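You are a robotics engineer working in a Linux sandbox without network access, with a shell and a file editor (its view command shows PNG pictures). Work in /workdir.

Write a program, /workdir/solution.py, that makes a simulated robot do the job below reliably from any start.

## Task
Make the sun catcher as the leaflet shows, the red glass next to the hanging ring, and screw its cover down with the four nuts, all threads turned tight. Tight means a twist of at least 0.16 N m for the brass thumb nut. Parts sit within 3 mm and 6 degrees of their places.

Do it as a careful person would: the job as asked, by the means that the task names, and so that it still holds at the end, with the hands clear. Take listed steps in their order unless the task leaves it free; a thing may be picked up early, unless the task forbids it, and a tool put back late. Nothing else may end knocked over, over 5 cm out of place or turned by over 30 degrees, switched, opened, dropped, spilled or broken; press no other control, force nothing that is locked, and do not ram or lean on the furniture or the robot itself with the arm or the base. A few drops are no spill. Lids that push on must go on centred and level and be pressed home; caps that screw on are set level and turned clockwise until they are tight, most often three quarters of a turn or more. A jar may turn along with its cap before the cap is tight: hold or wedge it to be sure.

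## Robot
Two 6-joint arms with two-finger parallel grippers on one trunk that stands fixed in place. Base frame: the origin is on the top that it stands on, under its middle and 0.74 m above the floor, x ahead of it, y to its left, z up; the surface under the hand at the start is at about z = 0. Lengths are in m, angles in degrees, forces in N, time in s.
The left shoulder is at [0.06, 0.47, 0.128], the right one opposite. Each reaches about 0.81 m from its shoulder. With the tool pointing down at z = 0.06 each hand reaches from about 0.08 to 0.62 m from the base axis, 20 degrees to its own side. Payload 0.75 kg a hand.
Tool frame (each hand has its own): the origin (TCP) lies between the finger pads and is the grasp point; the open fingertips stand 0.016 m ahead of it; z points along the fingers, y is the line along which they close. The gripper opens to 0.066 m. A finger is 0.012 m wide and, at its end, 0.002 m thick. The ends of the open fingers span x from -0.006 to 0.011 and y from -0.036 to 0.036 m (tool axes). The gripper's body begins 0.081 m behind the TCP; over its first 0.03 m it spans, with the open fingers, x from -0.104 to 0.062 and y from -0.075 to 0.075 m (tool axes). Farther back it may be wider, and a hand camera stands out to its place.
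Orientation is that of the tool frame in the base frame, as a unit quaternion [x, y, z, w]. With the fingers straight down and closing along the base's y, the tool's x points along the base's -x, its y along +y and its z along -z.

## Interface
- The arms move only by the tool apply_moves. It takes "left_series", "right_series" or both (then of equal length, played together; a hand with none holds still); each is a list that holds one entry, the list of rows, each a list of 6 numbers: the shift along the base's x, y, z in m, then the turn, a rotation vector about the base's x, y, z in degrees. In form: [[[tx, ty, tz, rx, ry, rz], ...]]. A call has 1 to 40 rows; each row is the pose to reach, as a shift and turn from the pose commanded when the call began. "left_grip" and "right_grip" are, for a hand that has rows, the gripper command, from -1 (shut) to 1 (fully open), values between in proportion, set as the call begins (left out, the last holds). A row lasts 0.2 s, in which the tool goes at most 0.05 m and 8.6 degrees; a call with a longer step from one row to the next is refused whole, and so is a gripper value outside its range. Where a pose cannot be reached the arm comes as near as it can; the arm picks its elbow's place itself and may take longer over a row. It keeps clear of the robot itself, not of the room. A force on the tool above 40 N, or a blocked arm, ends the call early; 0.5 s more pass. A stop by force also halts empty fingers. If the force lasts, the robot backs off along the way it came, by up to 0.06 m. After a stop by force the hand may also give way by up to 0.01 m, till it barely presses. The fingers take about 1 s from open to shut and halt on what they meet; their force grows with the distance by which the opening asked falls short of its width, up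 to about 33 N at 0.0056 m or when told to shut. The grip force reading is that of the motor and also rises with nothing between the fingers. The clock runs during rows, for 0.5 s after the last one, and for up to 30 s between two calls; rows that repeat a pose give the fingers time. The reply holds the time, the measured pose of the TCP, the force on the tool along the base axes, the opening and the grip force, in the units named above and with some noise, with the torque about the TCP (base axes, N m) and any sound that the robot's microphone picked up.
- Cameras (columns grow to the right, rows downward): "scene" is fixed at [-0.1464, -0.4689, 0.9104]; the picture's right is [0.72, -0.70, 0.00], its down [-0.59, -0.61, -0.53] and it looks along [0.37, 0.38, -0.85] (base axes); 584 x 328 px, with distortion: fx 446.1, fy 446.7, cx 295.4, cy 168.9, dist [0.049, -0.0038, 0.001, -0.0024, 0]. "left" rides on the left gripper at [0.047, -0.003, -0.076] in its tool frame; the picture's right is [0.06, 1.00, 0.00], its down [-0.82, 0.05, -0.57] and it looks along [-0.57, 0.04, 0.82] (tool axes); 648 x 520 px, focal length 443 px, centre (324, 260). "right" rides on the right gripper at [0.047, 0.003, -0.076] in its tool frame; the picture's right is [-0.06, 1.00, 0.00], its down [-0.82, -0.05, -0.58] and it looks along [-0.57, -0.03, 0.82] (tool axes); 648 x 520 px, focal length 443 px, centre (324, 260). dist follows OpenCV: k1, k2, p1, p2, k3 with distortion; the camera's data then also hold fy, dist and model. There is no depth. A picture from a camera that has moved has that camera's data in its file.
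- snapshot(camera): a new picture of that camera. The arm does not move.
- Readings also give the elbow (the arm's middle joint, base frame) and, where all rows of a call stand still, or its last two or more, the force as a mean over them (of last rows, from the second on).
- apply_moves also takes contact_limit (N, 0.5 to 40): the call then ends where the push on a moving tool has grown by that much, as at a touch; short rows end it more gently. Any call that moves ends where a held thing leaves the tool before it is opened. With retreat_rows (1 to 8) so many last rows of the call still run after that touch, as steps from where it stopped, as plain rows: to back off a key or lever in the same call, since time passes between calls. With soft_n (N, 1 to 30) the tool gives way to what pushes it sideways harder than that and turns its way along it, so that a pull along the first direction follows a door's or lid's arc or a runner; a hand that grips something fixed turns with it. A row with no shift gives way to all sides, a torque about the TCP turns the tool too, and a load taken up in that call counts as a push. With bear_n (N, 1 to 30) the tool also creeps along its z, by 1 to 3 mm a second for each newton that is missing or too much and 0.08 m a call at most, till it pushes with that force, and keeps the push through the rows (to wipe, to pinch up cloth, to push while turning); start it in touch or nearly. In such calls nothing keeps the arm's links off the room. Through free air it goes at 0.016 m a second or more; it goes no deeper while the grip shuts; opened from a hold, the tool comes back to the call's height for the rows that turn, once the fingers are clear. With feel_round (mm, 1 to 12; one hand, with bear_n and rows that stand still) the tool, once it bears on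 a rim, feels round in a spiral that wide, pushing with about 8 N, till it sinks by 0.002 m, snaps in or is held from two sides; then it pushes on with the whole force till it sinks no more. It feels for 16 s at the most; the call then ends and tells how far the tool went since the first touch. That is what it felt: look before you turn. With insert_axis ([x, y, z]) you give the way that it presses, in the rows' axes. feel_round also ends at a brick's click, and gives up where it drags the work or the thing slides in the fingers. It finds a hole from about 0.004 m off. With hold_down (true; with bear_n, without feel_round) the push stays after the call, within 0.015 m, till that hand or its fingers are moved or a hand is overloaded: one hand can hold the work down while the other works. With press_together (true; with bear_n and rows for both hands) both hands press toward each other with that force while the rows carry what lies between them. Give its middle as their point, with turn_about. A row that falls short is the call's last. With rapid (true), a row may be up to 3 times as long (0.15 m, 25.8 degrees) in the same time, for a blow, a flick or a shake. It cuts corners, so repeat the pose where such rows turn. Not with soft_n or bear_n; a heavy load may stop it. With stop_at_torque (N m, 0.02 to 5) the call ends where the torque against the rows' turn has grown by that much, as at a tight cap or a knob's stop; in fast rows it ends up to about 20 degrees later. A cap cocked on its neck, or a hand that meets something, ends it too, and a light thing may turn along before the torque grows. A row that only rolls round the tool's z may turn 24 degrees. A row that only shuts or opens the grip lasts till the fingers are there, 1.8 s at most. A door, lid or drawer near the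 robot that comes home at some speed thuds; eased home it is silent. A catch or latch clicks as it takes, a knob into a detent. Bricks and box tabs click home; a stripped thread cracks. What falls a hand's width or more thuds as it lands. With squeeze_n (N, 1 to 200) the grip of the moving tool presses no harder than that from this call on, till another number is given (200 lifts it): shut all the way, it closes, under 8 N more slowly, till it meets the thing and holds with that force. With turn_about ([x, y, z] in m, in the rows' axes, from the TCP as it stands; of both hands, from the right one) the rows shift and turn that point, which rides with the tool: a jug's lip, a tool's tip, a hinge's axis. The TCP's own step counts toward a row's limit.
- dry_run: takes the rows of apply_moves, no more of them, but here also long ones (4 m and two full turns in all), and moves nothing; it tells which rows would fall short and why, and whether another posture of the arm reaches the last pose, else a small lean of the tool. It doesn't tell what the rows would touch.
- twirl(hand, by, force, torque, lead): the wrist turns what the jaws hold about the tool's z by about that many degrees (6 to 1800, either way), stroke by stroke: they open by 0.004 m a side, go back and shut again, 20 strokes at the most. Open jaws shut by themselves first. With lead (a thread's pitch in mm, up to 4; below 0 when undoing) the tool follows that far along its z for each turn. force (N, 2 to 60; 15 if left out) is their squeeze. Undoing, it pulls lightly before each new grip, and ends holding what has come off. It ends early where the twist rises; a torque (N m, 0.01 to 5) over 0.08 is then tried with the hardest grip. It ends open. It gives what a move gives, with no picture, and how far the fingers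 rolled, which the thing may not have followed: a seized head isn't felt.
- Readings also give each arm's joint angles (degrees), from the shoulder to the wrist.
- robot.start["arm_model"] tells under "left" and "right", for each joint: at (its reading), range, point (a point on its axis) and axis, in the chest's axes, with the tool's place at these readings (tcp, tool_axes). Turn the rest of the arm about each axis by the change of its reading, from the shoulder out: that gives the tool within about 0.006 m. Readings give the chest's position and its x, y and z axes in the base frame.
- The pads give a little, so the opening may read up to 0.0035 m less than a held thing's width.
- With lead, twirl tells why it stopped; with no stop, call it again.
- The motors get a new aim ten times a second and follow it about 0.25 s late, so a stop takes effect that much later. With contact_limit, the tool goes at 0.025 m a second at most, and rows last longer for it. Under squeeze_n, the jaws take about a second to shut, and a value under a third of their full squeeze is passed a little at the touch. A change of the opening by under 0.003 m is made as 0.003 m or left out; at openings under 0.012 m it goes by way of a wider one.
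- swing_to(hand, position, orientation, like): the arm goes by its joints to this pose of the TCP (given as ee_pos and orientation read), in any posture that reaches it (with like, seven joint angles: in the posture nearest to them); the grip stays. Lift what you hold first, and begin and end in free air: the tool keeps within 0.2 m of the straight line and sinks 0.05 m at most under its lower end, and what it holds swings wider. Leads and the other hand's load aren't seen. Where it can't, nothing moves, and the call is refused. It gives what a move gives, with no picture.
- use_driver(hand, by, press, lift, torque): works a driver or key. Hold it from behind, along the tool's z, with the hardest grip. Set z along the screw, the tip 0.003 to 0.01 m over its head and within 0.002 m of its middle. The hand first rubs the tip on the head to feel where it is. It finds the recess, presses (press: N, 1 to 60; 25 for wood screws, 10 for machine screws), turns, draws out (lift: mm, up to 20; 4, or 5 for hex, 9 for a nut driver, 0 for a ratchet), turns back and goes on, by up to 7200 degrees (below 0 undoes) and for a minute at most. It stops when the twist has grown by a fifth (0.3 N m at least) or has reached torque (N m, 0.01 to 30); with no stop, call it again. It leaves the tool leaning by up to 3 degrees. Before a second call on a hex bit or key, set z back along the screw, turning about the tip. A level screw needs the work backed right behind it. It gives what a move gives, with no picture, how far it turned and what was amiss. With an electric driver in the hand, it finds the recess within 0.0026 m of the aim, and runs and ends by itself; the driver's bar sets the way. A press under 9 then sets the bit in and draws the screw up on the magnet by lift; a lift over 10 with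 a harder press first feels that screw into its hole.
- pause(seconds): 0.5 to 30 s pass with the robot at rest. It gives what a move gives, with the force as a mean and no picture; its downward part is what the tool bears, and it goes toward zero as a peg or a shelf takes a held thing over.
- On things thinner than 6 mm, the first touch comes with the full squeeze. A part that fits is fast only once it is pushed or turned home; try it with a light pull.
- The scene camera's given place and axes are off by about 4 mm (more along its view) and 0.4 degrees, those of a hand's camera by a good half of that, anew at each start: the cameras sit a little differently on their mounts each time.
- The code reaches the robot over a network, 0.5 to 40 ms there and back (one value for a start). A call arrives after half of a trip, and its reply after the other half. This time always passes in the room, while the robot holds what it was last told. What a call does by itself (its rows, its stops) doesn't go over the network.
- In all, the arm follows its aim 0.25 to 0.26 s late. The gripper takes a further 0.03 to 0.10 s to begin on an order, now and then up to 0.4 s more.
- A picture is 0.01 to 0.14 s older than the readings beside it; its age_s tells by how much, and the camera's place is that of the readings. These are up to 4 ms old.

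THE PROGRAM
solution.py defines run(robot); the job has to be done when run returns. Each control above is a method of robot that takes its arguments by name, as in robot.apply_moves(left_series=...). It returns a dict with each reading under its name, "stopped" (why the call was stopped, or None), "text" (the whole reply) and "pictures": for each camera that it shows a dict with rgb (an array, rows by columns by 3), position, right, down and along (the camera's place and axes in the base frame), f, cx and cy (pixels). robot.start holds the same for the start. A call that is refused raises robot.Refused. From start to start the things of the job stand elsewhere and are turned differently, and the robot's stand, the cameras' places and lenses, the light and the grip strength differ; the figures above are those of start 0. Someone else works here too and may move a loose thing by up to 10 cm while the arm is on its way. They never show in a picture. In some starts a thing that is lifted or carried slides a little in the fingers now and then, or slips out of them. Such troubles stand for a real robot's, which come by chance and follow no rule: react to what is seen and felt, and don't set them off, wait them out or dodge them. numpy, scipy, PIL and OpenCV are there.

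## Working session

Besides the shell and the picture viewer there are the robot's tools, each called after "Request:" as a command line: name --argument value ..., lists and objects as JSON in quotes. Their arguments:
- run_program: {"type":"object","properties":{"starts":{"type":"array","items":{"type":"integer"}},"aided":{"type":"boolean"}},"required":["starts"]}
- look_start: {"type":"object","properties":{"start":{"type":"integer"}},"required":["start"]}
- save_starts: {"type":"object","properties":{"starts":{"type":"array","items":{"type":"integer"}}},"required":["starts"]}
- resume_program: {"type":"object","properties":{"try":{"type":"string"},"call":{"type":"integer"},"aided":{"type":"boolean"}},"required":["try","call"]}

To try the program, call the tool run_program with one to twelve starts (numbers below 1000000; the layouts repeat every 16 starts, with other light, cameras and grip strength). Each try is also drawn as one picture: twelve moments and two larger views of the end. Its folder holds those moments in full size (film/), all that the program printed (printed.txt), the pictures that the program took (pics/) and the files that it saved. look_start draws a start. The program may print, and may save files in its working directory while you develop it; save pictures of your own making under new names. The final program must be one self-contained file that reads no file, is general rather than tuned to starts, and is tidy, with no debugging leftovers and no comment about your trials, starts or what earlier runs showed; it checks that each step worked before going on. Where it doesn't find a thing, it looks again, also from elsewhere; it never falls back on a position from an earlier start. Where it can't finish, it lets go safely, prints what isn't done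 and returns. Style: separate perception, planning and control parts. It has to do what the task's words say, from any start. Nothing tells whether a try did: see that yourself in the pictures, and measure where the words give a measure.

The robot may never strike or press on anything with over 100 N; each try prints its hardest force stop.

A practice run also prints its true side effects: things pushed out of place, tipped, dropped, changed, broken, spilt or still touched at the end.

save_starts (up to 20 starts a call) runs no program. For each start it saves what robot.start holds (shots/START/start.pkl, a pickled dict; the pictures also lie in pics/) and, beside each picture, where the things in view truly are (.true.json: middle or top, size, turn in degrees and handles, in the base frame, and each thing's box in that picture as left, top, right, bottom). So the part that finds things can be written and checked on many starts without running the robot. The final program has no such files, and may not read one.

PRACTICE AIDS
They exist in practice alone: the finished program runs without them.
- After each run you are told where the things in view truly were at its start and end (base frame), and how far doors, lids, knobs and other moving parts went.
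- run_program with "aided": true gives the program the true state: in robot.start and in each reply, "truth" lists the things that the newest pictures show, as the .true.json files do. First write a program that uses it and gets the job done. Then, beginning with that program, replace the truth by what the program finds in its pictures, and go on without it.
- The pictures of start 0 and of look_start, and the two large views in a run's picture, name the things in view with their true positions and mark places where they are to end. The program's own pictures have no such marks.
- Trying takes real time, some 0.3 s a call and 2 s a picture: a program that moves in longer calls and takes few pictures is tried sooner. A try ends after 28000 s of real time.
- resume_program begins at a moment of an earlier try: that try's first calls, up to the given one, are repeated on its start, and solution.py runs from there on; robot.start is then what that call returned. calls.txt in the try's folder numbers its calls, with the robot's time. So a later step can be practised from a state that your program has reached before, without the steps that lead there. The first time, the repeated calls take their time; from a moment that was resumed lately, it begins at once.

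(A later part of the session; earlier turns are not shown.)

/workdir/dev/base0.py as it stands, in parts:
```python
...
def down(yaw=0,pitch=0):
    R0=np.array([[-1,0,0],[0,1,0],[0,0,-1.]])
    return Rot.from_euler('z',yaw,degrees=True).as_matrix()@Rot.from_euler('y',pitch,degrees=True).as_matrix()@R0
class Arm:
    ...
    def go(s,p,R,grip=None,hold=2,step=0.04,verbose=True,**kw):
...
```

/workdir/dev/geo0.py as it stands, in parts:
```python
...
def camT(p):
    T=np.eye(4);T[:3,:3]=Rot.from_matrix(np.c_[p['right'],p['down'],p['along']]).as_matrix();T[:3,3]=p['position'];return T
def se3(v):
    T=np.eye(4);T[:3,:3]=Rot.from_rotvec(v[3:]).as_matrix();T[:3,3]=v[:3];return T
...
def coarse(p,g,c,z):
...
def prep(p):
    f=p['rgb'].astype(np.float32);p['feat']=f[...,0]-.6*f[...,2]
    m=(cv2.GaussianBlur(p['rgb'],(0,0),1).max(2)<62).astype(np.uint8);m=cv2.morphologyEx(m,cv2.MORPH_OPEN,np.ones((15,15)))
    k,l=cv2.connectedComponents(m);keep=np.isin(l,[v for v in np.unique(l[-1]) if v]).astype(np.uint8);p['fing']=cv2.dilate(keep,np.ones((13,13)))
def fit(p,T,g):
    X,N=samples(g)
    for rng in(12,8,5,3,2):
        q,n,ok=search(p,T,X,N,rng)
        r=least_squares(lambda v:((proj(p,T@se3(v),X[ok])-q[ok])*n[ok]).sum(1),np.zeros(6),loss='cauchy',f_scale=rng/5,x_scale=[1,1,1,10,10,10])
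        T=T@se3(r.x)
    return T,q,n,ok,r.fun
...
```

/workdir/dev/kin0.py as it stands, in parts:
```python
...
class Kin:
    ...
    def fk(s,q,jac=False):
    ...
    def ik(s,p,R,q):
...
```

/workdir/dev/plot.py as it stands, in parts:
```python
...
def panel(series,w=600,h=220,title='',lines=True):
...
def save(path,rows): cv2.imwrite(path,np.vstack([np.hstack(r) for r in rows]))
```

View /workdir/dev/a.png

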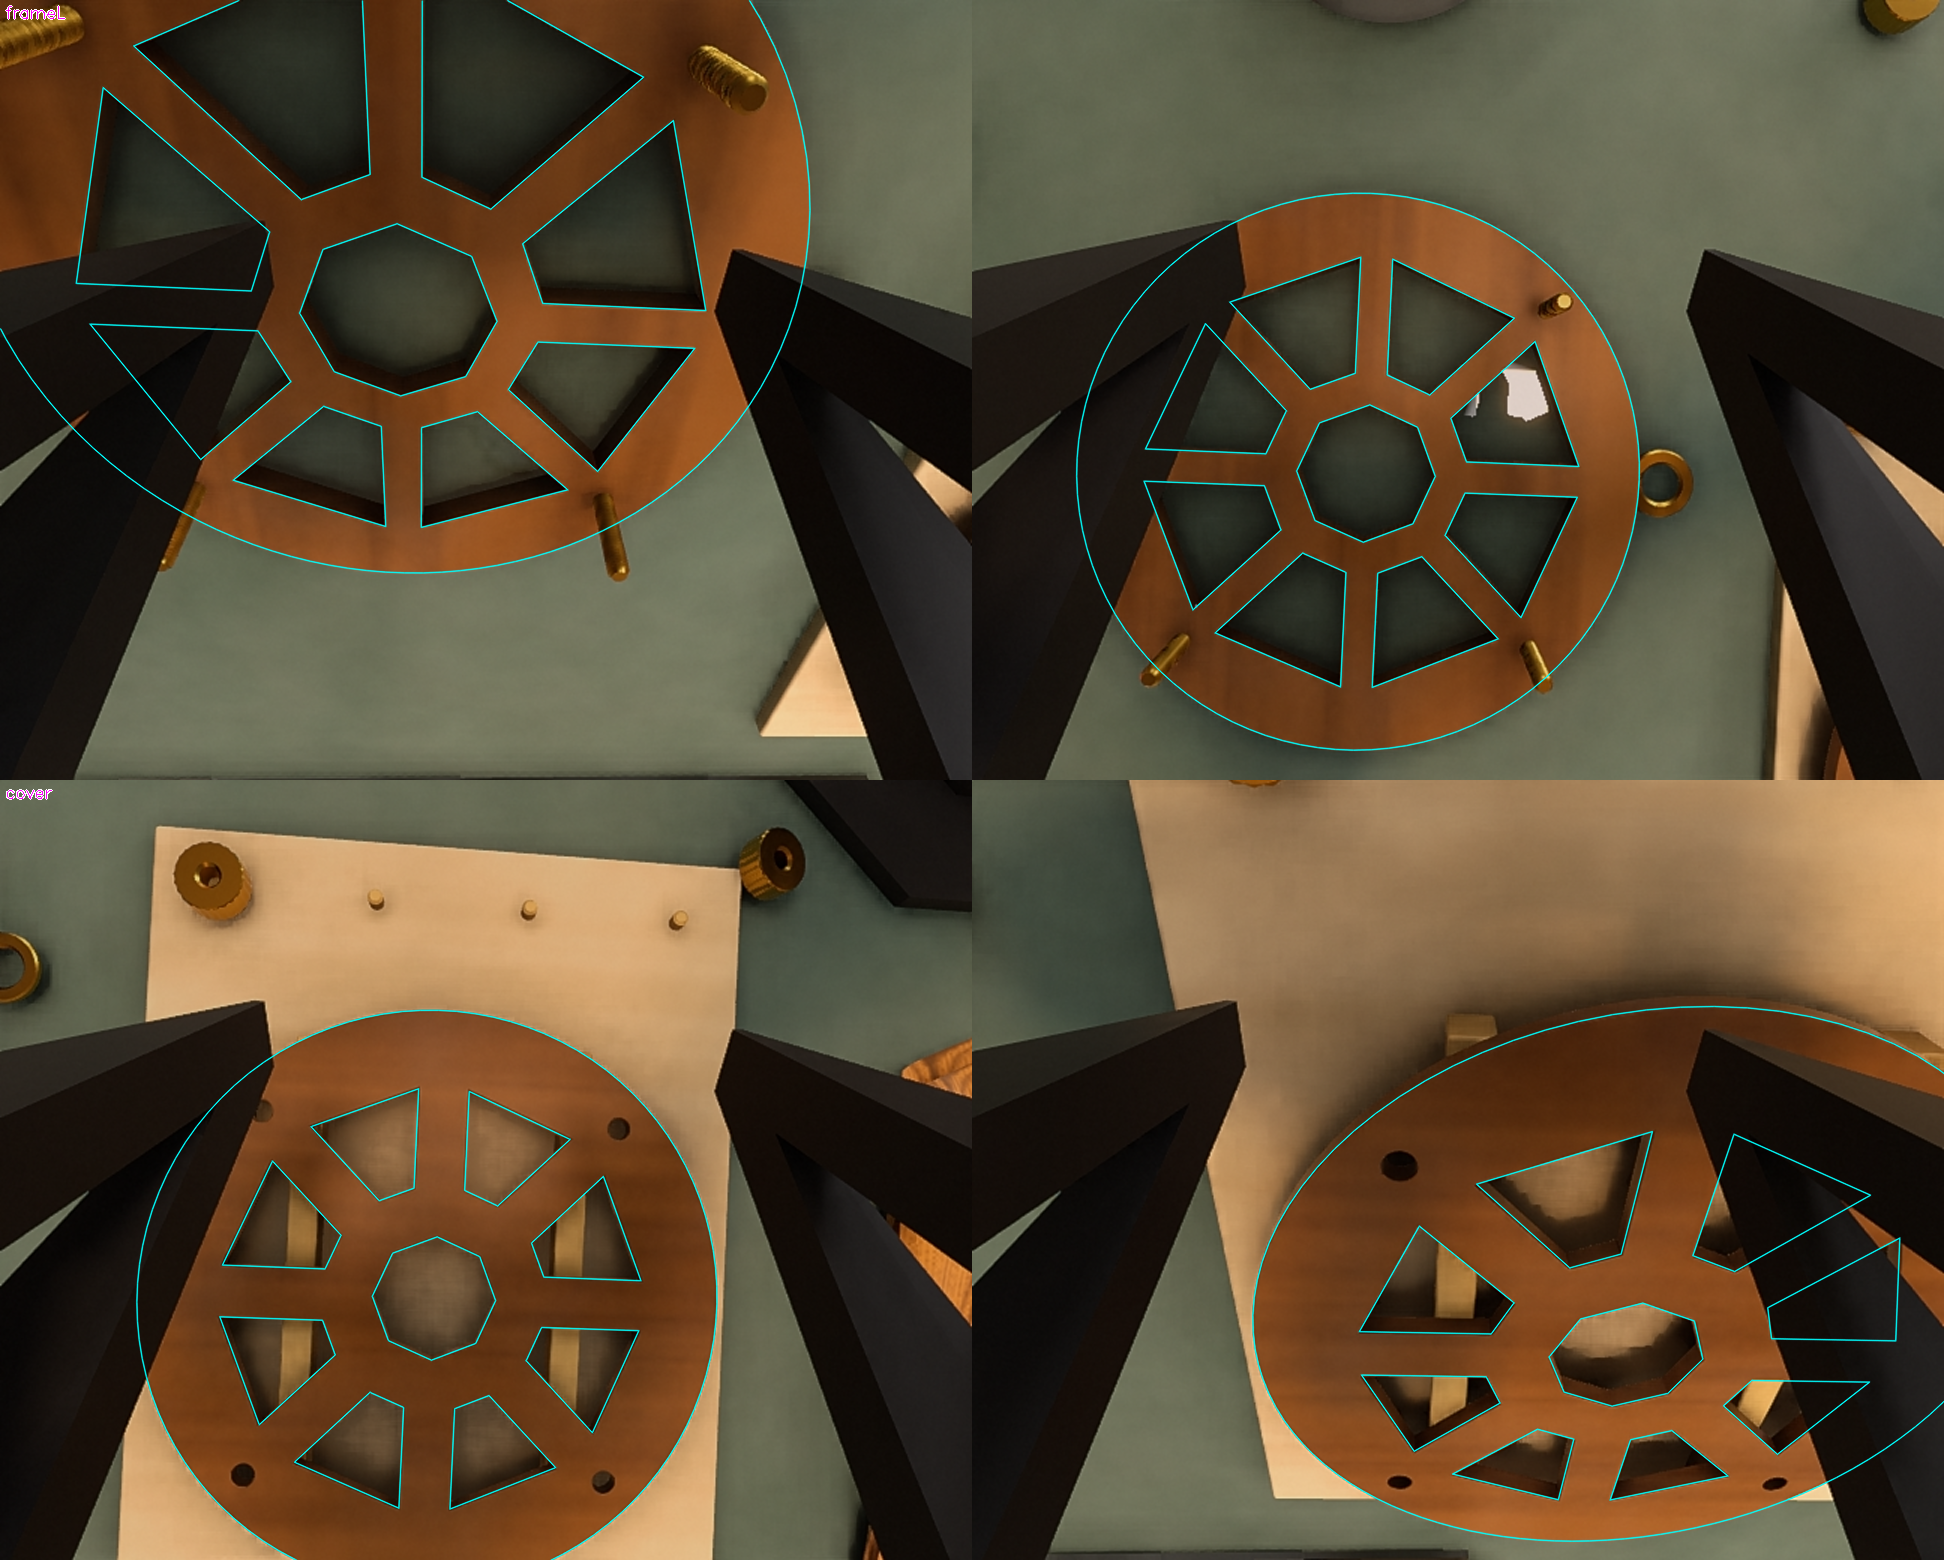

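```bash
cd /workdir; cat > dev/cal0.py <<'E'
import sys;sys.path.insert(0,'dev')
from geo0 import *
from kin0 import *
st,l4=pickle.load(open('runs/004_start0/log.pkl','rb'))
g=np.array([.0216,.0334,.0696,.0054])
k=Kin(st,'right');D=[];last=None
for e in l4:
    if e['side']!='right':continue
    if e['kind']=='move':
        o=e['o'];q=np.radians(np.array(o['right_joint angles'])[J]);pm=np.array(o['right_ee_pos']);Rm=Rot.from_quat(o['right_orientation']).as_matrix()
        q=k.ik(pm,Rm,q)
        if last is not None: dq=np.where(np.abs(q-last)>2e-3,np.sign(q-last),dq)
        else: dq=np.zeros(6)
        last=q
    else:
        p=e['o']['pictures']['right'];prep(p);T=coarse(p,g,(.208,.014),.012);T,_,_,ok,r=fit(p,T,g)
        Tt=np.eye(4);Tt[:3,:3]=Rm;Tt[:3,3]=pm
        M=np.linalg.inv(Tt)@camT(p)
        W=camT(p)@T
        print(np.degrees(q),W[:3,3]*1000,Rot.from_matrix(W[:3,:3]).as_rotvec(degrees=True),ok.sum(),'%.2f'%np.median(np.abs(r)),M[:3,3]*1000)
        D.append((q,dq,camT(p),T,M))
pickle.dump(D,open('dev/cal0.pkl','wb'))
E
python3 dev/cal0.py
cat > dev/cal1.py <<'E'
import sys;sys.path.insert(0,'dev')
from geo0 import *
from kin0 import *
st,l4=pickle.load(open('runs/004_start0/log.pkl','rb'));k=Kin(st,'right')
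D=pickle.load(open('dev/cal0.pkl','rb'))
M=np.mean([d[4] for d in D],0);M[:3,:3]=Rot.from_matrix(M[:3,:3]).as_matrix();print(M*1000)
def FK(q):
    p,R=k.fk(q);T=np.eye(4);T[:3,:3]=R;T[:3,3]=p;return T
Q=[]
for d in D:
    T=d[2]@np.linalg.inv(M);Q.append(k.ik(T[:3,3],T[:3,:3],d[0]))
def res(v,bl,grav):
    out=[]
    F=se3([.208+v[0],.014+v[1],.011+v[2],0,0,v[3]])
    for q,(q_,dq,C,T,_) in zip(Q,D):
        _,_,Jm,P,A=k.fk(q,True)
        qq=q+v[4:10]+bl*v[16:22]*dq
        Tt=FK(qq)
        W=Tt@M@se3(v[10:16])@T
        E=np.linalg.inv(F)@W
        # error at the tool point
        tp=np.linalg.inv(W)@Tt[:,3]
        out.append(np.r_[(E@tp-tp)[:3]*1000,Rot.from_matrix(E[:3,:3]).as_rotvec(degrees=True)*3])
    return np.r_[np.ravel(out),v[:3]/.001*.5,v[4:10]/.05*.3,v[10:13]/.003*.3,v[13:16]/.005*.3,v[16:]/.01*.3]
for bl in(0,1):
    r=least_squares(res,np.zeros(22),args=(bl,0))
    e=r.fun[:len(D)*6].reshape(-1,6)/[1,1,1,3,3,3]
    print('rms',e.std(0));print('F',r.x[:3]*1000,np.degrees(r.x[3]),'dq',np.degrees(r.x[4:10]),'cam',r.x[10:13]*1000,np.degrees(r.x[13:16]),'bl',np.degrees(r.x[16:]))
    print(e[:12])
E
python3 dev/cal1.py
```

```text
[73.31 29.78 75.72 -0.55 74.81 73.3 ] [211.86   8.91   2.85] [ 0.   -3.44  1.38] 256 0.09 [ 47.29   3.29 -75.41]
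[72.69 30.09 75.37 -0.62 75.06 72.69] [211.99   8.63   2.55] [-0.01 -3.45  1.41] 261 0.10 [ 46.79   3.19 -75.22]
[74.66 30.16 76.72 -0.79 74.33 74.95] [211.31   9.16   3.33] [ 0.06 -3.44  1.43] 248 0.13 [ 47.01   3.3  -75.48]
[74.01 31.97 72.31 -0.75 76.35 74.04] [212.28   9.19   2.89] [ 0.02 -3.46  1.33] 289 0.10 [ 46.94   3.64 -75.53]
[73.71 28.58 79.33 -0.85 73.41 73.8 ] [211.04   8.83   3.39] [ 0.03 -3.42  1.51] 269 0.11 [ 46.99   3.44 -75.29]
[73.65 29.47 75.29 -0.73 76.58 73.67] [212.07   8.98   3.05] [ 0.04 -3.43  1.37] 288 0.10 [ 47.24   3.24 -75.49]
[73.64 30.09 76.97 -0.83 72.94 73.73] [211.32   8.8    3.12] [ 0.04 -3.44  1.45] 244 0.11 [ 47.24   3.1  -75.28]
[ 75.78  43.37  49.57   3.72 100.45  16.03] [212.45  11.08   1.8 ] [-0.02 -3.63  0.65] 308 0.11 [ 46.46   3.   -75.17]
[73.26 26.04 71.82 -0.77 80.34 19.33] [214.89  11.41   2.89] [-0.12 -3.61  1.02] 312 0.11 [ 46.36   3.09 -75.17]
[ 74.67  34.94  67.93  -2.92  83.52 -32.98] [210.17  11.31   2.34] [-0.01 -3.65  1.33] 277 0.11 [ 46.42   2.66 -75.14]
[74.24 34.28 63.8   7.67 83.97 87.07] [212.93   9.16   2.35] [-0.02 -3.6   0.78] 341 0.11 [ 47.64   3.1  -75.46]
[71.29 32.57 67.29  2.44 89.41 15.52] [212.67   9.81   1.19] [-0.15 -3.63  1.03] 344 0.14 [ 46.55   3.02 -75.33]
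[71.24 32.06 67.62  0.49 83.97  0.35] [212.71  10.26   1.22] [-0.23 -3.61  1.09] 300 0.12 [ 46.58   3.11 -75.29]
[78.52 24.05 70.99  1.74 87.56 51.29] [215.51  12.2    4.76] [ 0.15 -3.64  0.8 ] 399 0.14 [ 47.17   3.55 -75.25]
[69.75 29.71 71.35  2.75 86.89 18.54] [213.09   9.14   0.91] [-0.23 -3.63  1.05] 338 0.14 [ 46.54   3.2  -75.43]
[ 78.8   55.56  16.22  -1.65 111.39 128.26] [212.72  10.76   2.67] [ 0.38 -3.36 -0.08] 396 0.15 [ 47.8    3.22 -75.73]
[73.54 28.72 78.34 -2.35 74.72 68.87] [211.3    9.11   3.11] [ 0.04 -3.41  1.54] 258 0.09 [ 47.02   3.81 -75.28]
[69.59 30.65 73.36  7.16 81.75 47.93] [211.87   8.04   0.99] [-0.23 -3.51  1.06] 313 0.10 [ 47.     3.18 -75.34]
[74.2  30.52 62.81 12.62 84.93 98.34] [214.44   9.58   2.5 ] [-0.03 -3.6   0.31] 388 0.13 [ 47.32   3.34 -75.38]
[73.04 31.02 59.52 12.16 99.06 45.89] [215.42  10.32   1.74] [-0.15 -3.58  0.3 ] 394 0.16 [ 46.95   3.3  -75.41]
[ 71.93  30.93  69.72  -8.97  87.33 -67.32] [210.34  10.21   1.58] [-0.02 -3.57  1.46] 364 0.15 [ 46.46   2.31 -75.74]
[70.33 25.77 72.95  8.09 88.41 46.51] [214.37   8.89   1.51] [-0.26 -3.61  0.79] 360 0.12 [ 46.56   3.5  -75.45]
[ 72.11  43.24  37.74 -11.43 109.03 -65.66] [214.61  11.52   0.01] [-0.09 -3.65  0.63] 393 0.18 [ 46.51   2.46 -75.18]
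[ 75.51  41.5   41.77   0.96  98.49 111.59] [214.69  10.14   2.15] [ 0.13 -3.52  0.31] 376 0.13 [ 47.46   3.13 -75.59]
[ 72.44  31.45  60.79  -5.64 101.99 -35.99] [213.9   11.32   1.41] [-0.01 -3.62  0.97] 381 0.15 [ 46.34   2.56 -75.67]
[ 78.69  45.34  37.25  -1.48 101.25 138.05] [213.39  10.36   3.1 ] [ 0.33 -3.46  0.36] 366 0.14 [ 47.44   2.97 -75.39]
[ 74.48  21.4   83.23   0.19  75.31 -23.47] [211.54  12.42   4.23] [ 0.08 -3.63  1.29] 338 0.13 [ 46.47   2.71 -75.43]
[76.53 25.26 77.32  0.96 78.79 69.18] [213.49  10.6    4.29] [ 0.1  -3.54  1.2 ] 348 0.11 [ 46.94   3.27 -75.5 ]
[ 74.94  33.04  68.54  -4.62  84.69 -50.93] [210.44  11.37   2.95] [ 0.07 -3.66  1.33] 289 0.11 [ 46.7    2.69 -75.54]
[ 73.53  33.24  62.26  -3.49  92.95 -36.44] [212.84  11.85   1.75] [-0.   -3.62  1.05] 348 0.13 [ 46.3    2.61 -75.14]
[ 68.87  32.56  68.01   0.46  81.19 -73.7 ] [210.34   9.77   0.63] [-0.19 -3.68  1.11] 320 0.13 [ 46.8    2.37 -75.65]
[[ -59.27 -816.6  -574.15   46.88]
 [ 998.24  -48.38  -34.24    3.08]
 [   0.19 -575.17  818.03  -75.4 ]
 [   0.      0.      0.   1000.  ]]
rms [0.41 0.28 0.51 0.05 0.04 0.14]
F [-2.22 -7.24  0.45] -0.7322634028958186 dq [-1.47 -0.04 -0.71  3.41  1.79 -0.11] cam [ 0.43  1.13 -5.29] [-0.01  0.05  0.03] bl [0. 0. 0. 0. 0. 0.]
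[[ 0.3  -0.17  0.23  0.03  0.01 -0.1 ]
 [ 0.5  -0.2   0.29  0.07 -0.   -0.07]
 [ 0.3  -0.2   0.04  0.   -0.02 -0.13]
 [ 0.55 -0.1   0.12  0.01  0.   -0.08]
 [ 0.28 -0.21  0.41  0.03 -0.02 -0.12]
 [ 0.17 -0.19  0.25  0.05  0.03 -0.07]
 [ 0.42 -0.36  0.28  0.04 -0.02 -0.14]
 [ 0.37 -0.1  -0.6  -0.1  -0.    0.03]
 [-0.31  0.08  0.18 -0.07 -0.03 -0.02]
 [ 0.27 -0.41 -0.22 -0.11 -0.1  -0.07]
 [ 0.09  0.13 -0.08  0.02 -0.07 -0.02]
 [ 0.01  0.05  0.32  0.04 -0.04 -0.04]]
rms [0.35 0.3  0.52 0.06 0.04 0.13]
F [-2.12 -6.89  0.4 ] -0.8200766985798859 dq [-1.49  0.06 -0.79  3.43  1.76 -0.02] cam [ 0.39  1.32 -5.68] [-0.03  0.05  0.03] bl [-0.03 -0.01  0.02  0.01  0.02  0.02]
[[ 0.06 -0.23  0.24  0.02  0.01 -0.09]
 [ 0.3  -0.11  0.46  0.08 -0.01 -0.04]
 [ 0.63 -0.32  0.05  0.02 -0.03 -0.21]
 [ 0.32 -0.03  0.28  0.03 -0.   -0.04]
 [ 0.1  -0.19  0.27  0.03 -0.02 -0.08]
 [-0.   -0.11  0.43  0.06  0.02 -0.03]
 [ 0.18 -0.32  0.29  0.06 -0.02 -0.15]
 [ 0.15 -0.21 -0.65 -0.11  0.    0.07]
 [-0.44  0.11  0.04 -0.06 -0.02 -0.03]
 [ 0.72 -0.48 -0.09 -0.09 -0.09 -0.09]
 [-0.14  0.14 -0.09  0.   -0.06 -0.03]
 [-0.09 -0.01  0.16  0.01 -0.03 -0.  ]]
```

```bash
cd /workdir; cat dev/base0.py dev/kin0.py > solution.py; cat >> solution.py <<'E'
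def camT(p):
    T=np.eye(4);T[:3,:3]=Rot.from_matrix(np.c_[p['right'],p['down'],p['along']]).as_matrix();T[:3,3]=p['position'];return T
def run(robot):
    np.set_printoptions(linewidth=200,suppress=True,precision=2)
    L=Arm(robot,'left');A=Arm(robot,'right');k=Kin(robot.start,'right')
    L.go([0.25,0.3,0.2],down(0))
    rng=np.random.default_rng(0);log=[]
    p0=np.array([0.3,0.0,0.08])
    o=robot.swing_to(hand='right',position=[0.3,-0.1,0.2],orientation=[0,1,0,0]);print(o['text'])
    A.p=np.array([0.3,-0.1,0.2]);A.R=down(0)
    A.go(p0,down(0))
    q0=k.ik(p0,down(0),k.q0)
    def path(qs,tag,target):
        rows=[]
        for q in qs:
            p,R=k.fk(q);rows.append([float(v) for v in [*(p-A.p),*Rot.from_matrix(R@A.R.T).as_rotvec(degrees=True)]])
        o=robot.apply_moves(right_series=[rows]);A.p,A.R=p,R
        s=robot.snapshot(camera='right')['pictures']['right']
        log.append(dict(tag=tag,qs=np.array(qs),target=target,C=camT(s),o=o))
    d=np.radians([1,2,1.5,2,1,1])
    for sg in(1,-1):
      for i in range(10):
        t=q0+(np.radians(rng.uniform(-.3,.3,6)) if i>3 else 0)
        path([t-sg*d*.5,t-sg*d,t-sg*d,t-sg*d*.6,t-sg*d*.2,t,t],'side%d'%sg,t)
    for n in(12,30):
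      for i in range(10):
        t=q0+(np.radians(rng.uniform(-.3,.3,6)) if i>3 else 0)
        path([t+d*(-1)**j*(1-j/n) for j in range(n)]+[t],'dith%d'%n,t)
    for sg in(1,-1):
      for i in range(25):
        t=q0+sg*np.radians([.1,.15,.1,.15,.1,.1])*(i if sg>0 else i-25)
        path([t],'ramp%d'%sg,t)
    pickle.dump((robot.start,log),open('log.pkl','wb'))
E
cat > dev/an4.py <<'E'
import sys;sys.path.insert(0,'dev')
from geo0 import *
from kin0 import *
from plot import *
st,log=pickle.load(open(sys.argv[1]+'/log.pkl','rb'));k=Kin(st,'right')
def FK(q):
    p,R=k.fk(q);T=np.eye(4);T[:3,:3]=R;T[:3,3]=p;return T
M=np.mean([np.linalg.inv(FK(np.radians(np.array(e['o']['right_joint angles'])[J])))@e['C'] for e in log],0);M[:3,:3]=Rot.from_matrix(M[:3,:3]).as_matrix()
E={};
for e in log:
    T=e['C']@np.linalg.inv(M);q=k.ik(T[:3,3],T[:3,:3],e['target'])
    E.setdefault(e['tag'],[]).append(np.r_[np.degrees(q-e['target']),(T[:3,3]-k.fk(e['target'])[0])*1000,np.degrees(q),np.degrees(e['target'])])
for t,v in E.items():
    v=np.array(v);print(t,'mean',v[:,:9].mean(0),'sd',v[:,:9].std(0))
    if 'ramp' not in t and len(sys.argv)>2: print(v[:,:9])
if 'ramp1' in E:
  v=np.array(E['ramp1']+E['ramp-1'])
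  save('dev/a.png',[[panel([v[:,9+j],v[:,15+j]],title='J%d'%(j+1)) for j in r] for r in((0,1),(2,3),(4,5))])
E
```

```text
(no output)
```

Request:
run_program --starts '[0]'

```text
start 0: the program crashed; ended at 45 s after 44 calls; force stops 0; side effects: none; picture: runs/005_start0/film.png
truly, at the start (base frame, m): round pocket frame middle [0.208, 0.014, 0.02], turned 0.0 degrees; amber glass sun middle [0.285, -0.32, 0.017], turned -80.0 degrees; orange glass wedge middle [0.294, -0.152, 0.017], turned -37.0 degrees; red glass wedge middle [0.348, -0.32, 0.017], turned -79.0 degrees; red glass wedge middle [0.099, -0.236, 0.009], turned -82.0 degrees; orange glass wedge middle [0.416, -0.26, 0.016], turned -84.0 degrees; green glass wedge middle [0.106, -0.162, 0.009], turned 64.0 degrees; blue glass wedge middle [0.305, -0.243, 0.017], turned -180.0 degrees; blue glass wedge middle [0.152, -0.369, 0.012], turned 136.0 degrees; green glass wedge middle [0.42, -0.32, 0.015], turned -68.0 degrees; fretted cover middle [0.313, 0.26, 0.023], turned -90.0 degrees; brass thumb nut middle [0.154, 0.375, 0.008], turned -124.0 degrees; brass thumb nut middle [0.079, 0.28, 0.007], turned 77.0 degrees; brass thumb nut middle [0.029, 0.188, 0.007], turned -143.0 degrees; brass thumb nut middle [0.177, 0.179, 0.015], turned -90.0 degrees; sun catcher leaflet middle [0.567, 0.021, 0.133], turned -89.0 degrees
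truly, at the end (base frame, m): round pocket frame middle [0.208, 0.014, 0.02], turned 0.0 degrees; amber glass sun middle [0.285, -0.32, 0.017], turned -80.0 degrees; red glass wedge middle [0.348, -0.32, 0.017], turned -79.0 degrees; red glass wedge middle [0.099, -0.236, 0.009], turned -82.0 degrees; orange glass wedge middle [0.416, -0.26, 0.016], turned -84.0 degrees; green glass wedge middle [0.106, -0.162, 0.009], turned 64.0 degrees; blue glass wedge middle [0.152, -0.369, 0.012], turned 136.0 degrees; green glass wedge middle [0.42, -0.32, 0.015], turned -68.0 degrees; fretted cover middle [0.313, 0.26, 0.023], turned -90.0 degrees; brass thumb nut middle [0.154, 0.375, 0.008], turned -124.0 degrees; brass thumb nut middle [0.079, 0.28, 0.007], turned 77.0 degrees; brass thumb nut middle [0.029, 0.188, 0.007], turned -143.0 degrees; brass thumb nut middle [0.177, 0.179, 0.015], turned -90.0 degrees; fretwork board middle [0.285, 0.26, 0.01], turned -90.0 degrees; slab glass board middle [0.285, -0.25, 0.004], turned -90.0 degrees; sun catcher leaflet middle [0.567, 0.021, 0.133], turned -89.0 degrees
left cmd [0.25 0.3  0.2 ] err [ 0.3 -0.9  7.4] [-0.46 -0.34  0.  ] F [4.4, -6.4, 4.2] stop None pics [] clk 2.4 rt 1.8
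clock: 3.7
left_ee_pos: [0.2502, 0.2993, 0.2073]
left_orientation: [0.0, 1.0, -0.004, 0.003]
left_wrist_force: [5.4, -4.9, 3.6]
left_ft_torque: [0.04, -0.08, 0.13]
left_grip_width: 0.066
left_grip_force: 0.0
left_joint angles: [41.8, -19.8, 0.0, 114.3, 0.1, 85.0, 41.8]
left_elbow: [0.0261, 0.4997, 0.4312]
right_ee_pos: [0.2985, -0.1038, 0.192]
right_orientation: [-0.003, 1.0, -0.013, -0.006]
right_wrist_force: [-4.9, -10.1, -3.6]
right_ft_torque: [-0.11, 0.04, 0.1]
right_grip_width: 0.066
right_grip_force: 0.2
right_joint angles: [57.0, 16.6, 0.0, 74.7, -0.2, 90.4, 56.6]
right_elbow: [0.1378, -0.3501, 0.3979]
chest position: [-0.0002, -0.0001, 0.1278]
chest axes: [[1.0, 0.0, 0.0], [0.0, 1.0, 0.0], [0.0, 0.0, 1.0]]
right cmd [0.3  0.   0.08] err [ 1.9 -5.4 -8.4] [-1.6   0.57  0.  ] F [-5.6, -13.5, -0.5] stop None pics [] clk 5.5 rt 1.2
Traceback (most recent call last):
  File "solution.py", line 80, in run
    path([t+d*(-1)**j*(1-j/n) for j in range(n)]+[t],'dith%d'%n,t)
    ~~~~^^^^^^^^^^^^^^^^^^^^^^^^^^^^^^^^^^^^^^^^^^^^^^^^^^^^^^^^^^
  File "solution.py", line 69, in path
    o=robot.apply_moves(right_series=[rows]);A.p,A.R=p,R
Refused: row 2 steps farther than a row can; nothing moved
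```

```bash
cd /workdir; sed -i 's/^    for n in(12,30):/    d=np.radians([.8,1.3,1,1.3,.5,.8])\n    for n in(12,30):/' solution.py; grep -n -A3 "d=np.radians" solution.py
```

```text
72:    d=np.radians([1,2,1.5,2,1,1])
73-    for sg in(1,-1):
74-      for i in range(10):
75-        t=q0+(np.radians(rng.uniform(-.3,.3,6)) if i>3 else 0)
--
77:    d=np.radians([.8,1.3,1,1.3,.5,.8])
78-    for n in(12,30):
79-      for i in range(10):
80-        t=q0+(np.radians(rng.uniform(-.3,.3,6)) if i>3 else 0)
```

Request:
run_program --starts '[0]'

```text
start 0: the program ran to its end; ended at 184 s after 183 calls; force stops 0; side effects: none; picture: runs/006_start0/film.png
truly, at the start (base frame, m): round pocket frame middle [0.208, 0.014, 0.02], turned 0.0 degrees; amber glass sun middle [0.285, -0.32, 0.017], turned -80.0 degrees; orange glass wedge middle [0.294, -0.152, 0.017], turned -37.0 degrees; red glass wedge middle [0.348, -0.32, 0.017], turned -79.0 degrees; red glass wedge middle [0.099, -0.236, 0.009], turned -82.0 degrees; orange glass wedge middle [0.416, -0.26, 0.016], turned -84.0 degrees; green glass wedge middle [0.106, -0.162, 0.009], turned 64.0 degrees; blue glass wedge middle [0.305, -0.243, 0.017], turned -180.0 degrees; blue glass wedge middle [0.152, -0.369, 0.012], turned 136.0 degrees; green glass wedge middle [0.42, -0.32, 0.015], turned -68.0 degrees; fretted cover middle [0.313, 0.26, 0.023], turned -90.0 degrees; brass thumb nut middle [0.154, 0.375, 0.008], turned -124.0 degrees; brass thumb nut middle [0.079, 0.28, 0.007], turned 77.0 degrees; brass thumb nut middle [0.029, 0.188, 0.007], turned -143.0 degrees; brass thumb nut middle [0.177, 0.179, 0.015], turned -90.0 degrees; sun catcher leaflet middle [0.567, 0.021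, 0.133], turned -89.0 degrees
truly, at the end (base frame, m): round pocket frame middle [0.207, 0.012, 0.02], turned -1.0 degrees; amber glass sun middle [0.285, -0.32, 0.017], turned -80.0 degrees; red glass wedge middle [0.348, -0.32, 0.017], turned -79.0 degrees; red glass wedge middle [0.099, -0.236, 0.009], turned -82.0 degrees; orange glass wedge middle [0.416, -0.26, 0.016], turned -84.0 degrees; green glass wedge middle [0.106, -0.162, 0.009], turned 64.0 degrees; blue glass wedge middle [0.152, -0.369, 0.012], turned 136.0 degrees; green glass wedge middle [0.42, -0.32, 0.015], turned -68.0 degrees; fretted cover middle [0.313, 0.26, 0.023], turned -90.0 degrees; brass thumb nut middle [0.154, 0.375, 0.008], turned -124.0 degrees; brass thumb nut middle [0.079, 0.28, 0.007], turned 77.0 degrees; brass thumb nut middle [0.029, 0.188, 0.007], turned -143.0 degrees; brass thumb nut middle [0.177, 0.179, 0.015], turned -90.0 degrees; fretwork board middle [0.285, 0.26, 0.01], turned -90.0 degrees; slab glass board middle [0.285, -0.25, 0.004], turned -90.0 degrees; sun catcher leaflet middle [0.567, 0.021, 0.133], turned -89.0 degrees
left cmd [0.25 0.3  0.2 ] err [ 0.3 -0.8  7.2] [-0.34 -0.34  0.  ] F [4.4, -6.3, 4.4] stop None pics [] clk 2.4 rt 1.9
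clock: 3.7
left_ee_pos: [0.2502, 0.2994, 0.2071]
left_orientation: [0.0, 1.0, -0.003, 0.003]
left_wrist_force: [4.4, -5.7, 3.7]
left_ft_torque: [0.09, 0.03, 0.15]
left_grip_width: 0.066
left_grip_force: 0.1
left_joint angles: [41.8, -19.7, 0.0, 114.3, 0.1, 85.0, 41.8]
left_elbow: [0.0259, 0.5001, 0.431]
right_ee_pos: [0.2983, -0.1038, 0.1912]
right_orientation: [-0.002, 1.0, -0.013, -0.006]
right_wrist_force: [-4.8, -10.2, -3.6]
right_ft_torque: [-0.1, 0.03, 0.1]
right_grip_width: 0.066
right_grip_force: 0.2
right_joint angles: [57.0, 16.6, 0.0, 74.8, -0.2, 90.2, 56.7]
right_elbow: [0.1378, -0.3501, 0.3989]
chest position: [-0.0002, -0.0001, 0.1278]
chest axes: [[1.0, 0.0, 0.0], [0.0, 1.0, 0.0], [0.0, 0.0, 1.0]]
right cmd [0.3  0.   0.08] err [ 2.  -5.6 -8.5] [-1.6   0.57  0.  ] F [-5.6, -13.0, -0.4] stop None pics [] clk 5.5 rt 1.3
```

```bash
cd /workdir; python3 dev/an4.py $(ls -d runs/*_start0 | tail -1) v
```

```text
side1 mean [-0.35  0.38  0.48 -0.12 -0.17 -0.3   2.35 -3.28 -5.94] sd [0.11 0.25 0.45 0.08 0.28 0.17 0.98 1.21 0.96]
[[-0.36  0.35  0.58 -0.14  0.03 -0.3   1.99 -4.36 -6.18]
 [-0.32  0.47  0.6  -0.09 -0.45 -0.33  2.24 -2.78 -7.42]
 [-0.26  0.4   0.31 -0.25 -0.17 -0.05  2.36 -2.43 -5.27]
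 [-0.51  0.4   0.14 -0.08 -0.03 -0.63  4.   -3.06 -4.4 ]
 [-0.34  0.04  1.18 -0.12 -0.74 -0.34  2.02 -3.91 -6.46]
 [-0.3   0.28  0.81 -0.1   0.13 -0.29  0.82 -5.2  -6.69]
 [-0.38 -0.08  1.08 -0.01 -0.4  -0.48  1.63 -4.46 -4.82]
 [-0.11  0.81 -0.17 -0.18  0.07 -0.02  1.39 -0.97 -6.63]
 [-0.47  0.65 -0.2   0.01  0.11 -0.23  3.79 -2.05 -4.89]
 [-0.41  0.44  0.49 -0.21 -0.25 -0.36  3.26 -3.52 -6.62]]
side-1 mean [  0.33   2.1    0.94   0.09  -0.01   0.31  -5.85  -4.15 -23.98] sd [0.06 0.24 0.39 0.07 0.26 0.09 0.64 0.75 0.95]
[[  0.25   2.37   0.57   0.19   0.19   0.34  -5.2   -3.73 -24.61]
 [  0.38   1.62   1.7    0.09  -0.39   0.37  -6.94  -5.36 -23.48]
 [  0.38   2.17   0.58   0.04   0.37   0.24  -5.99  -3.79 -22.79]
 [  0.22   2.2    0.87   0.22  -0.08   0.15  -5.15  -4.03 -24.6 ]
 [  0.36   2.03   1.47   0.11  -0.31   0.3   -6.79  -5.33 -25.94]
 [  0.32   1.92   1.13   0.1   -0.02   0.37  -6.04  -4.68 -23.33]
 [  0.37   2.46   0.39   0.04   0.44   0.29  -5.83  -3.69 -24.35]
 [  0.35   1.93   0.95   0.1   -0.19   0.18  -5.63  -3.27 -22.56]
 [  0.39   2.02   1.05  -0.05   0.04   0.43  -6.09  -4.5  -23.86]
 [  0.28   2.28   0.66   0.09  -0.13   0.4   -4.85  -3.13 -24.31]]
dith12 mean [  0.01   1.43   0.57  -0.08  -0.03  -0.04  -1.58  -3.54 -16.08] sd [0.1  0.16 0.33 0.07 0.32 0.07 0.93 0.77 1.74]
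[[  0.06   1.55  -0.28  -0.12   0.87   0.1   -1.64  -2.83 -12.73]
 [ -0.12   1.57   0.49  -0.14  -0.2   -0.07   0.05  -3.43 -16.94]
 [  0.08   1.44   0.6    0.01  -0.03   0.03  -2.51  -3.16 -16.29]
 [ -0.04   1.42   0.7   -0.13  -0.17  -0.11  -1.01  -3.82 -16.57]
 [  0.03   1.25   1.14   0.01  -0.17  -0.12  -2.91  -4.96 -17.19]
 [  0.19   1.45   0.5   -0.14   0.04   0.03  -2.85  -2.79 -15.83]
 [  0.06   1.24   0.62  -0.09  -0.24  -0.05  -1.68  -2.68 -14.56]
 [  0.01   1.76   0.68  -0.16  -0.34  -0.    -1.21  -3.44 -19.63]
 [ -0.18   1.24   0.68  -0.07   0.07  -0.05  -0.46  -4.89 -14.8 ]
 [ -0.02   1.43   0.61   0.03  -0.1   -0.14  -1.63  -3.39 -16.21]]
dith30 mean [  0.06   1.39   0.46  -0.11  -0.02   0.01  -1.64  -2.84 -15.07] sd [0.05 0.12 0.25 0.04 0.23 0.11 0.71 0.74 1.72]
[[  0.     1.39   0.44  -0.18  -0.22   0.01  -0.66  -2.51 -15.04]
 [  0.07   1.38   0.74  -0.06  -0.38  -0.01  -1.86  -2.74 -16.47]
 [  0.02   1.39   0.38  -0.12   0.19   0.01  -1.42  -3.38 -14.68]
 [  0.08   1.59   0.64  -0.04  -0.14  -0.01  -2.29  -3.24 -17.88]
 [  0.13   1.48   0.37  -0.13   0.4   -0.01  -2.69  -3.65 -15.41]
 [  0.03   1.43   0.23  -0.13   0.13   0.17  -1.16  -2.66 -14.27]
 [ -0.01   1.42   0.05  -0.12   0.    -0.09  -0.28  -1.66 -13.35]
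 [  0.07   1.41   0.89  -0.12  -0.32  -0.09  -2.05  -3.59 -17.58]
 [  0.05   1.15   0.62  -0.05   0.07  -0.12  -2.08  -3.51 -13.71]
 [  0.17   1.23   0.19  -0.16   0.06   0.22  -1.92  -1.48 -12.27]]
ramp1 mean [-0.23  0.51  0.57 -0.2  -0.22 -0.23  1.39 -3.44 -7.45] sd [0.25 0.24 0.25 0.11 0.26 0.09 1.96 1.5  1.37]
ramp-1 mean [  0.19   1.62   0.8    0.06  -0.03   0.11  -4.29  -4.43 -18.38] sd [0.26 0.58 0.24 0.12 0.22 0.17 2.87 0.83 5.86]
```

View /workdir/dev/a.png

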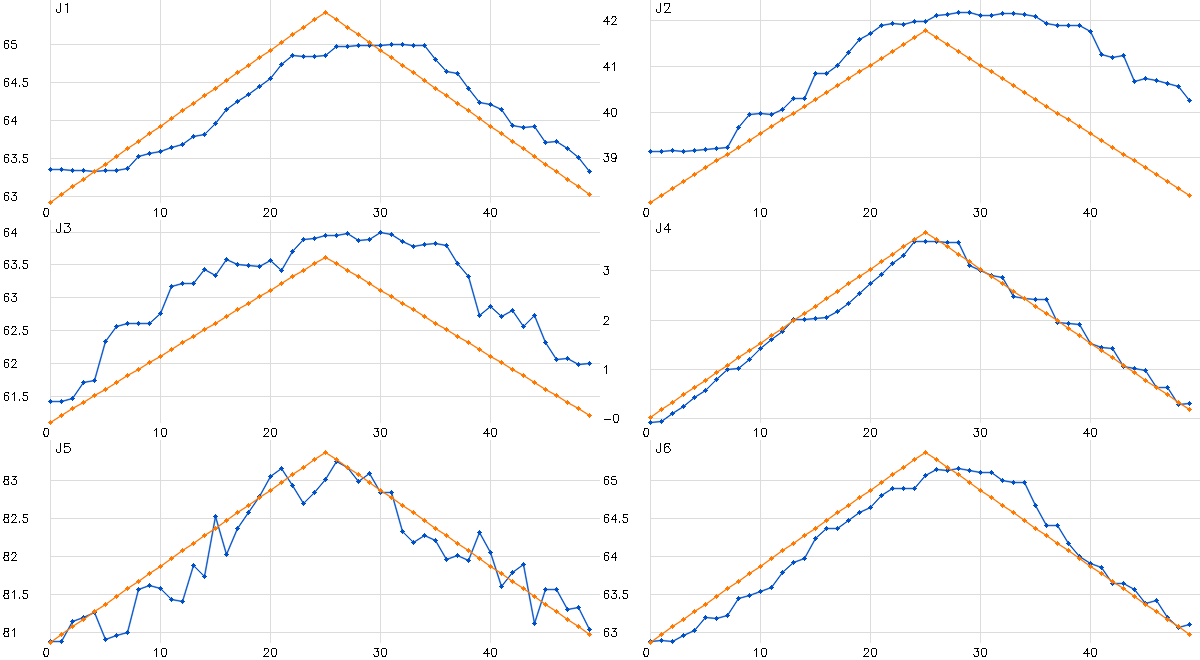

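```bash
cd /workdir; python3 - <<'E'
s=open('solution.py').read()
s=s[:s.index("    d=np.radians([1,2,1.5")].replace('[0.3,0.0,0.08]','[0.3,0.0,0.12]')
s+='''
    def rec(o,tag,t):
        s=robot.snapshot(camera='right')['pictures']['right'];log.append(dict(tag=tag,target=t,C=camT(s),o=o))
    d=np.radians([.8,1.3,1,1.3,.5,.8]);t=q0;n=12
    path([t+d*(-1)**j*(1-j/n) for j in range(n)]+[t],'dith',t)
    for i in range(4): rec(robot.pause(seconds=.5),'pause',t)
    for i in range(10): rec(robot.apply_moves(right_series=[[[0,0,0,0,0,0]]]),'zero',t)
    for i in range(6): rec(robot.apply_moves(right_series=[[[0,0,0,0,0,0]]*5]),'zero5',t)
    for i in range(10): path([t+np.radians([.01,0,0,0,0,0])*(-1)**i],'tiny',t)
    for i in range(10): path([t+np.radians([.1,0,0,0,0,0])*(-1)**i],'small',t)
    for i in range(10): path([t+np.radians([.1,0,0,0,0,0])*(-1)**i]*5,'small5',t)
    for i in range(10): path([t+np.radians([0,0,0,0,0,1])*(-1)**i],'roll',t)
    for i in range(10): path([t+np.radians([0,0,0,0,1,0])*(-1)**i],'pitch',t)
    for i in range(10): path([t+np.radians([0,0,0,1,0,0])*(-1)**i],'j4',t)
    for i in range(8):
        path([t+np.radians([2,0,0,0,0,0])*(-1)**i],'big',t)
        rec(robot.pause(seconds=.5),'bigp',t)
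    pickle.dump((robot.start,log),open('log.pkl','wb'))
'''
open('solution.py','w').write(s)
E
cat > dev/an5.py <<'E'
import sys;sys.path.insert(0,'dev')
from geo0 import *
from kin0 import *
st,log=pickle.load(open(sys.argv[1]+'/log.pkl','rb'));k=Kin(st,'right')
def FK(q):
    p,R=k.fk(q);T=np.eye(4);T[:3,:3]=R;T[:3,3]=p;return T
M=np.mean([np.linalg.inv(FK(np.radians(np.array(e['o']['right_joint angles'])[J])))@e['C'] for e in log],0);M[:3,:3]=Rot.from_matrix(M[:3,:3]).as_matrix()
for e in log:
    T=e['C']@np.linalg.inv(M);q=k.ik(T[:3,3],T[:3,:3],e['target'])
    print(e['tag'],np.degrees(q-e['target']),np.round((T[:3,3]-k.fk(e['target'])[0])*1000,1),e['o'].get('right_mean force',e['o']['right_wrist_force']))
E
```

```text
(no output)
```

Request:
run_program --starts '[0]'

```text
start 0: the program ran to its end; ended at 100 s after 197 calls; force stops 0; side effects: none; picture: runs/007_start0/film.png
truly, at the start (base frame, m): round pocket frame middle [0.208, 0.014, 0.02], turned 0.0 degrees; amber glass sun middle [0.285, -0.32, 0.017], turned -80.0 degrees; orange glass wedge middle [0.294, -0.152, 0.017], turned -37.0 degrees; red glass wedge middle [0.348, -0.32, 0.017], turned -79.0 degrees; red glass wedge middle [0.099, -0.236, 0.009], turned -82.0 degrees; orange glass wedge middle [0.416, -0.26, 0.016], turned -84.0 degrees; green glass wedge middle [0.106, -0.162, 0.009], turned 64.0 degrees; blue glass wedge middle [0.305, -0.243, 0.017], turned -180.0 degrees; blue glass wedge middle [0.152, -0.369, 0.012], turned 136.0 degrees; green glass wedge middle [0.42, -0.32, 0.015], turned -68.0 degrees; fretted cover middle [0.313, 0.26, 0.023], turned -90.0 degrees; brass thumb nut middle [0.154, 0.375, 0.008], turned -124.0 degrees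; brass thumb nut middle [0.079, 0.28, 0.007], turned 77.0 degrees; brass thumb nut middle [0.029, 0.188, 0.007], turned -143.0 degrees; brass thumb nut middle [0.177, 0.179, 0.015], turned -90.0 degrees; sun catcher leaflet middle [0.567, 0.021, 0.133], turned -89.0 degrees
truly, at the end (base frame, m): round pocket frame middle [0.208, 0.014, 0.02], turned 0.0 degrees; amber glass sun middle [0.285, -0.32, 0.017], turned -80.0 degrees; orange glass wedge middle [0.294, -0.152, 0.017], turned -37.0 degrees; red glass wedge middle [0.348, -0.32, 0.017], turned -79.0 degrees; red glass wedge middle [0.099, -0.236, 0.009], turned -82.0 degrees; orange glass wedge middle [0.416, -0.26, 0.016], turned -84.0 degrees; green glass wedge middle [0.106, -0.162, 0.009], turned 64.0 degrees; blue glass wedge middle [0.152, -0.369, 0.012], turned 136.0 degrees; green glass wedge middle [0.42, -0.32, 0.015], turned -68.0 degrees; fretted cover middle [0.313, 0.26, 0.023], turned -90.0 degrees; brass thumb nut middle [0.154, 0.375, 0.008], turned -124.0 degrees; brass thumb nut middle [0.079, 0.28, 0.007], turned 77.0 degrees; brass thumb nut middle [0.029, 0.188, 0.007], turned -143.0 degrees; brass thumb nut middle [0.177, 0.179, 0.015], turned -90.0 degrees; fretwork board middle [0.285, 0.26, 0.01], turned -90.0 degrees; sun catcher leaflet middle [0.567, 0.021, 0.133], turned -89.0 degrees
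left cmd [0.25 0.3  0.2 ] err [ 0.3 -0.8  7.2] [-0.34 -0.34  0.  ] F [4.4, -6.3, 4.4] stop None pics [] clk 2.4 rt 1.7
clock: 3.7
left_ee_pos: [0.2502, 0.2994, 0.2071]
left_orientation: [0.0, 1.0, -0.003, 0.003]
left_wrist_force: [4.4, -5.7, 3.7]
left_ft_torque: [0.09, 0.03, 0.15]
left_grip_width: 0.066
left_grip_force: 0.1
left_joint angles: [41.8, -19.7, 0.0, 114.3, 0.1, 85.0, 41.8]
left_elbow: [0.0259, 0.5001, 0.431]
right_ee_pos: [0.2983, -0.1038, 0.1912]
right_orientation: [-0.002, 1.0, -0.013, -0.006]
right_wrist_force: [-4.8, -10.2, -3.6]
right_ft_torque: [-0.1, 0.03, 0.1]
right_grip_width: 0.066
right_grip_force: 0.2
right_joint angles: [57.0, 16.6, 0.0, 74.8, -0.2, 90.2, 56.7]
right_elbow: [0.1378, -0.3501, 0.3989]
chest position: [-0.0002, -0.0001, 0.1278]
chest axes: [[1.0, 0.0, 0.0], [0.0, 1.0, 0.0], [0.0, 0.0, 1.0]]
right cmd [0.3  0.   0.12] err [ 2.3 -4.3 -8.6] [-1.49  0.46  0.11] F [-6.4, -14.4, -2.5] stop None pics [] clk 5.5 rt 1.1
```

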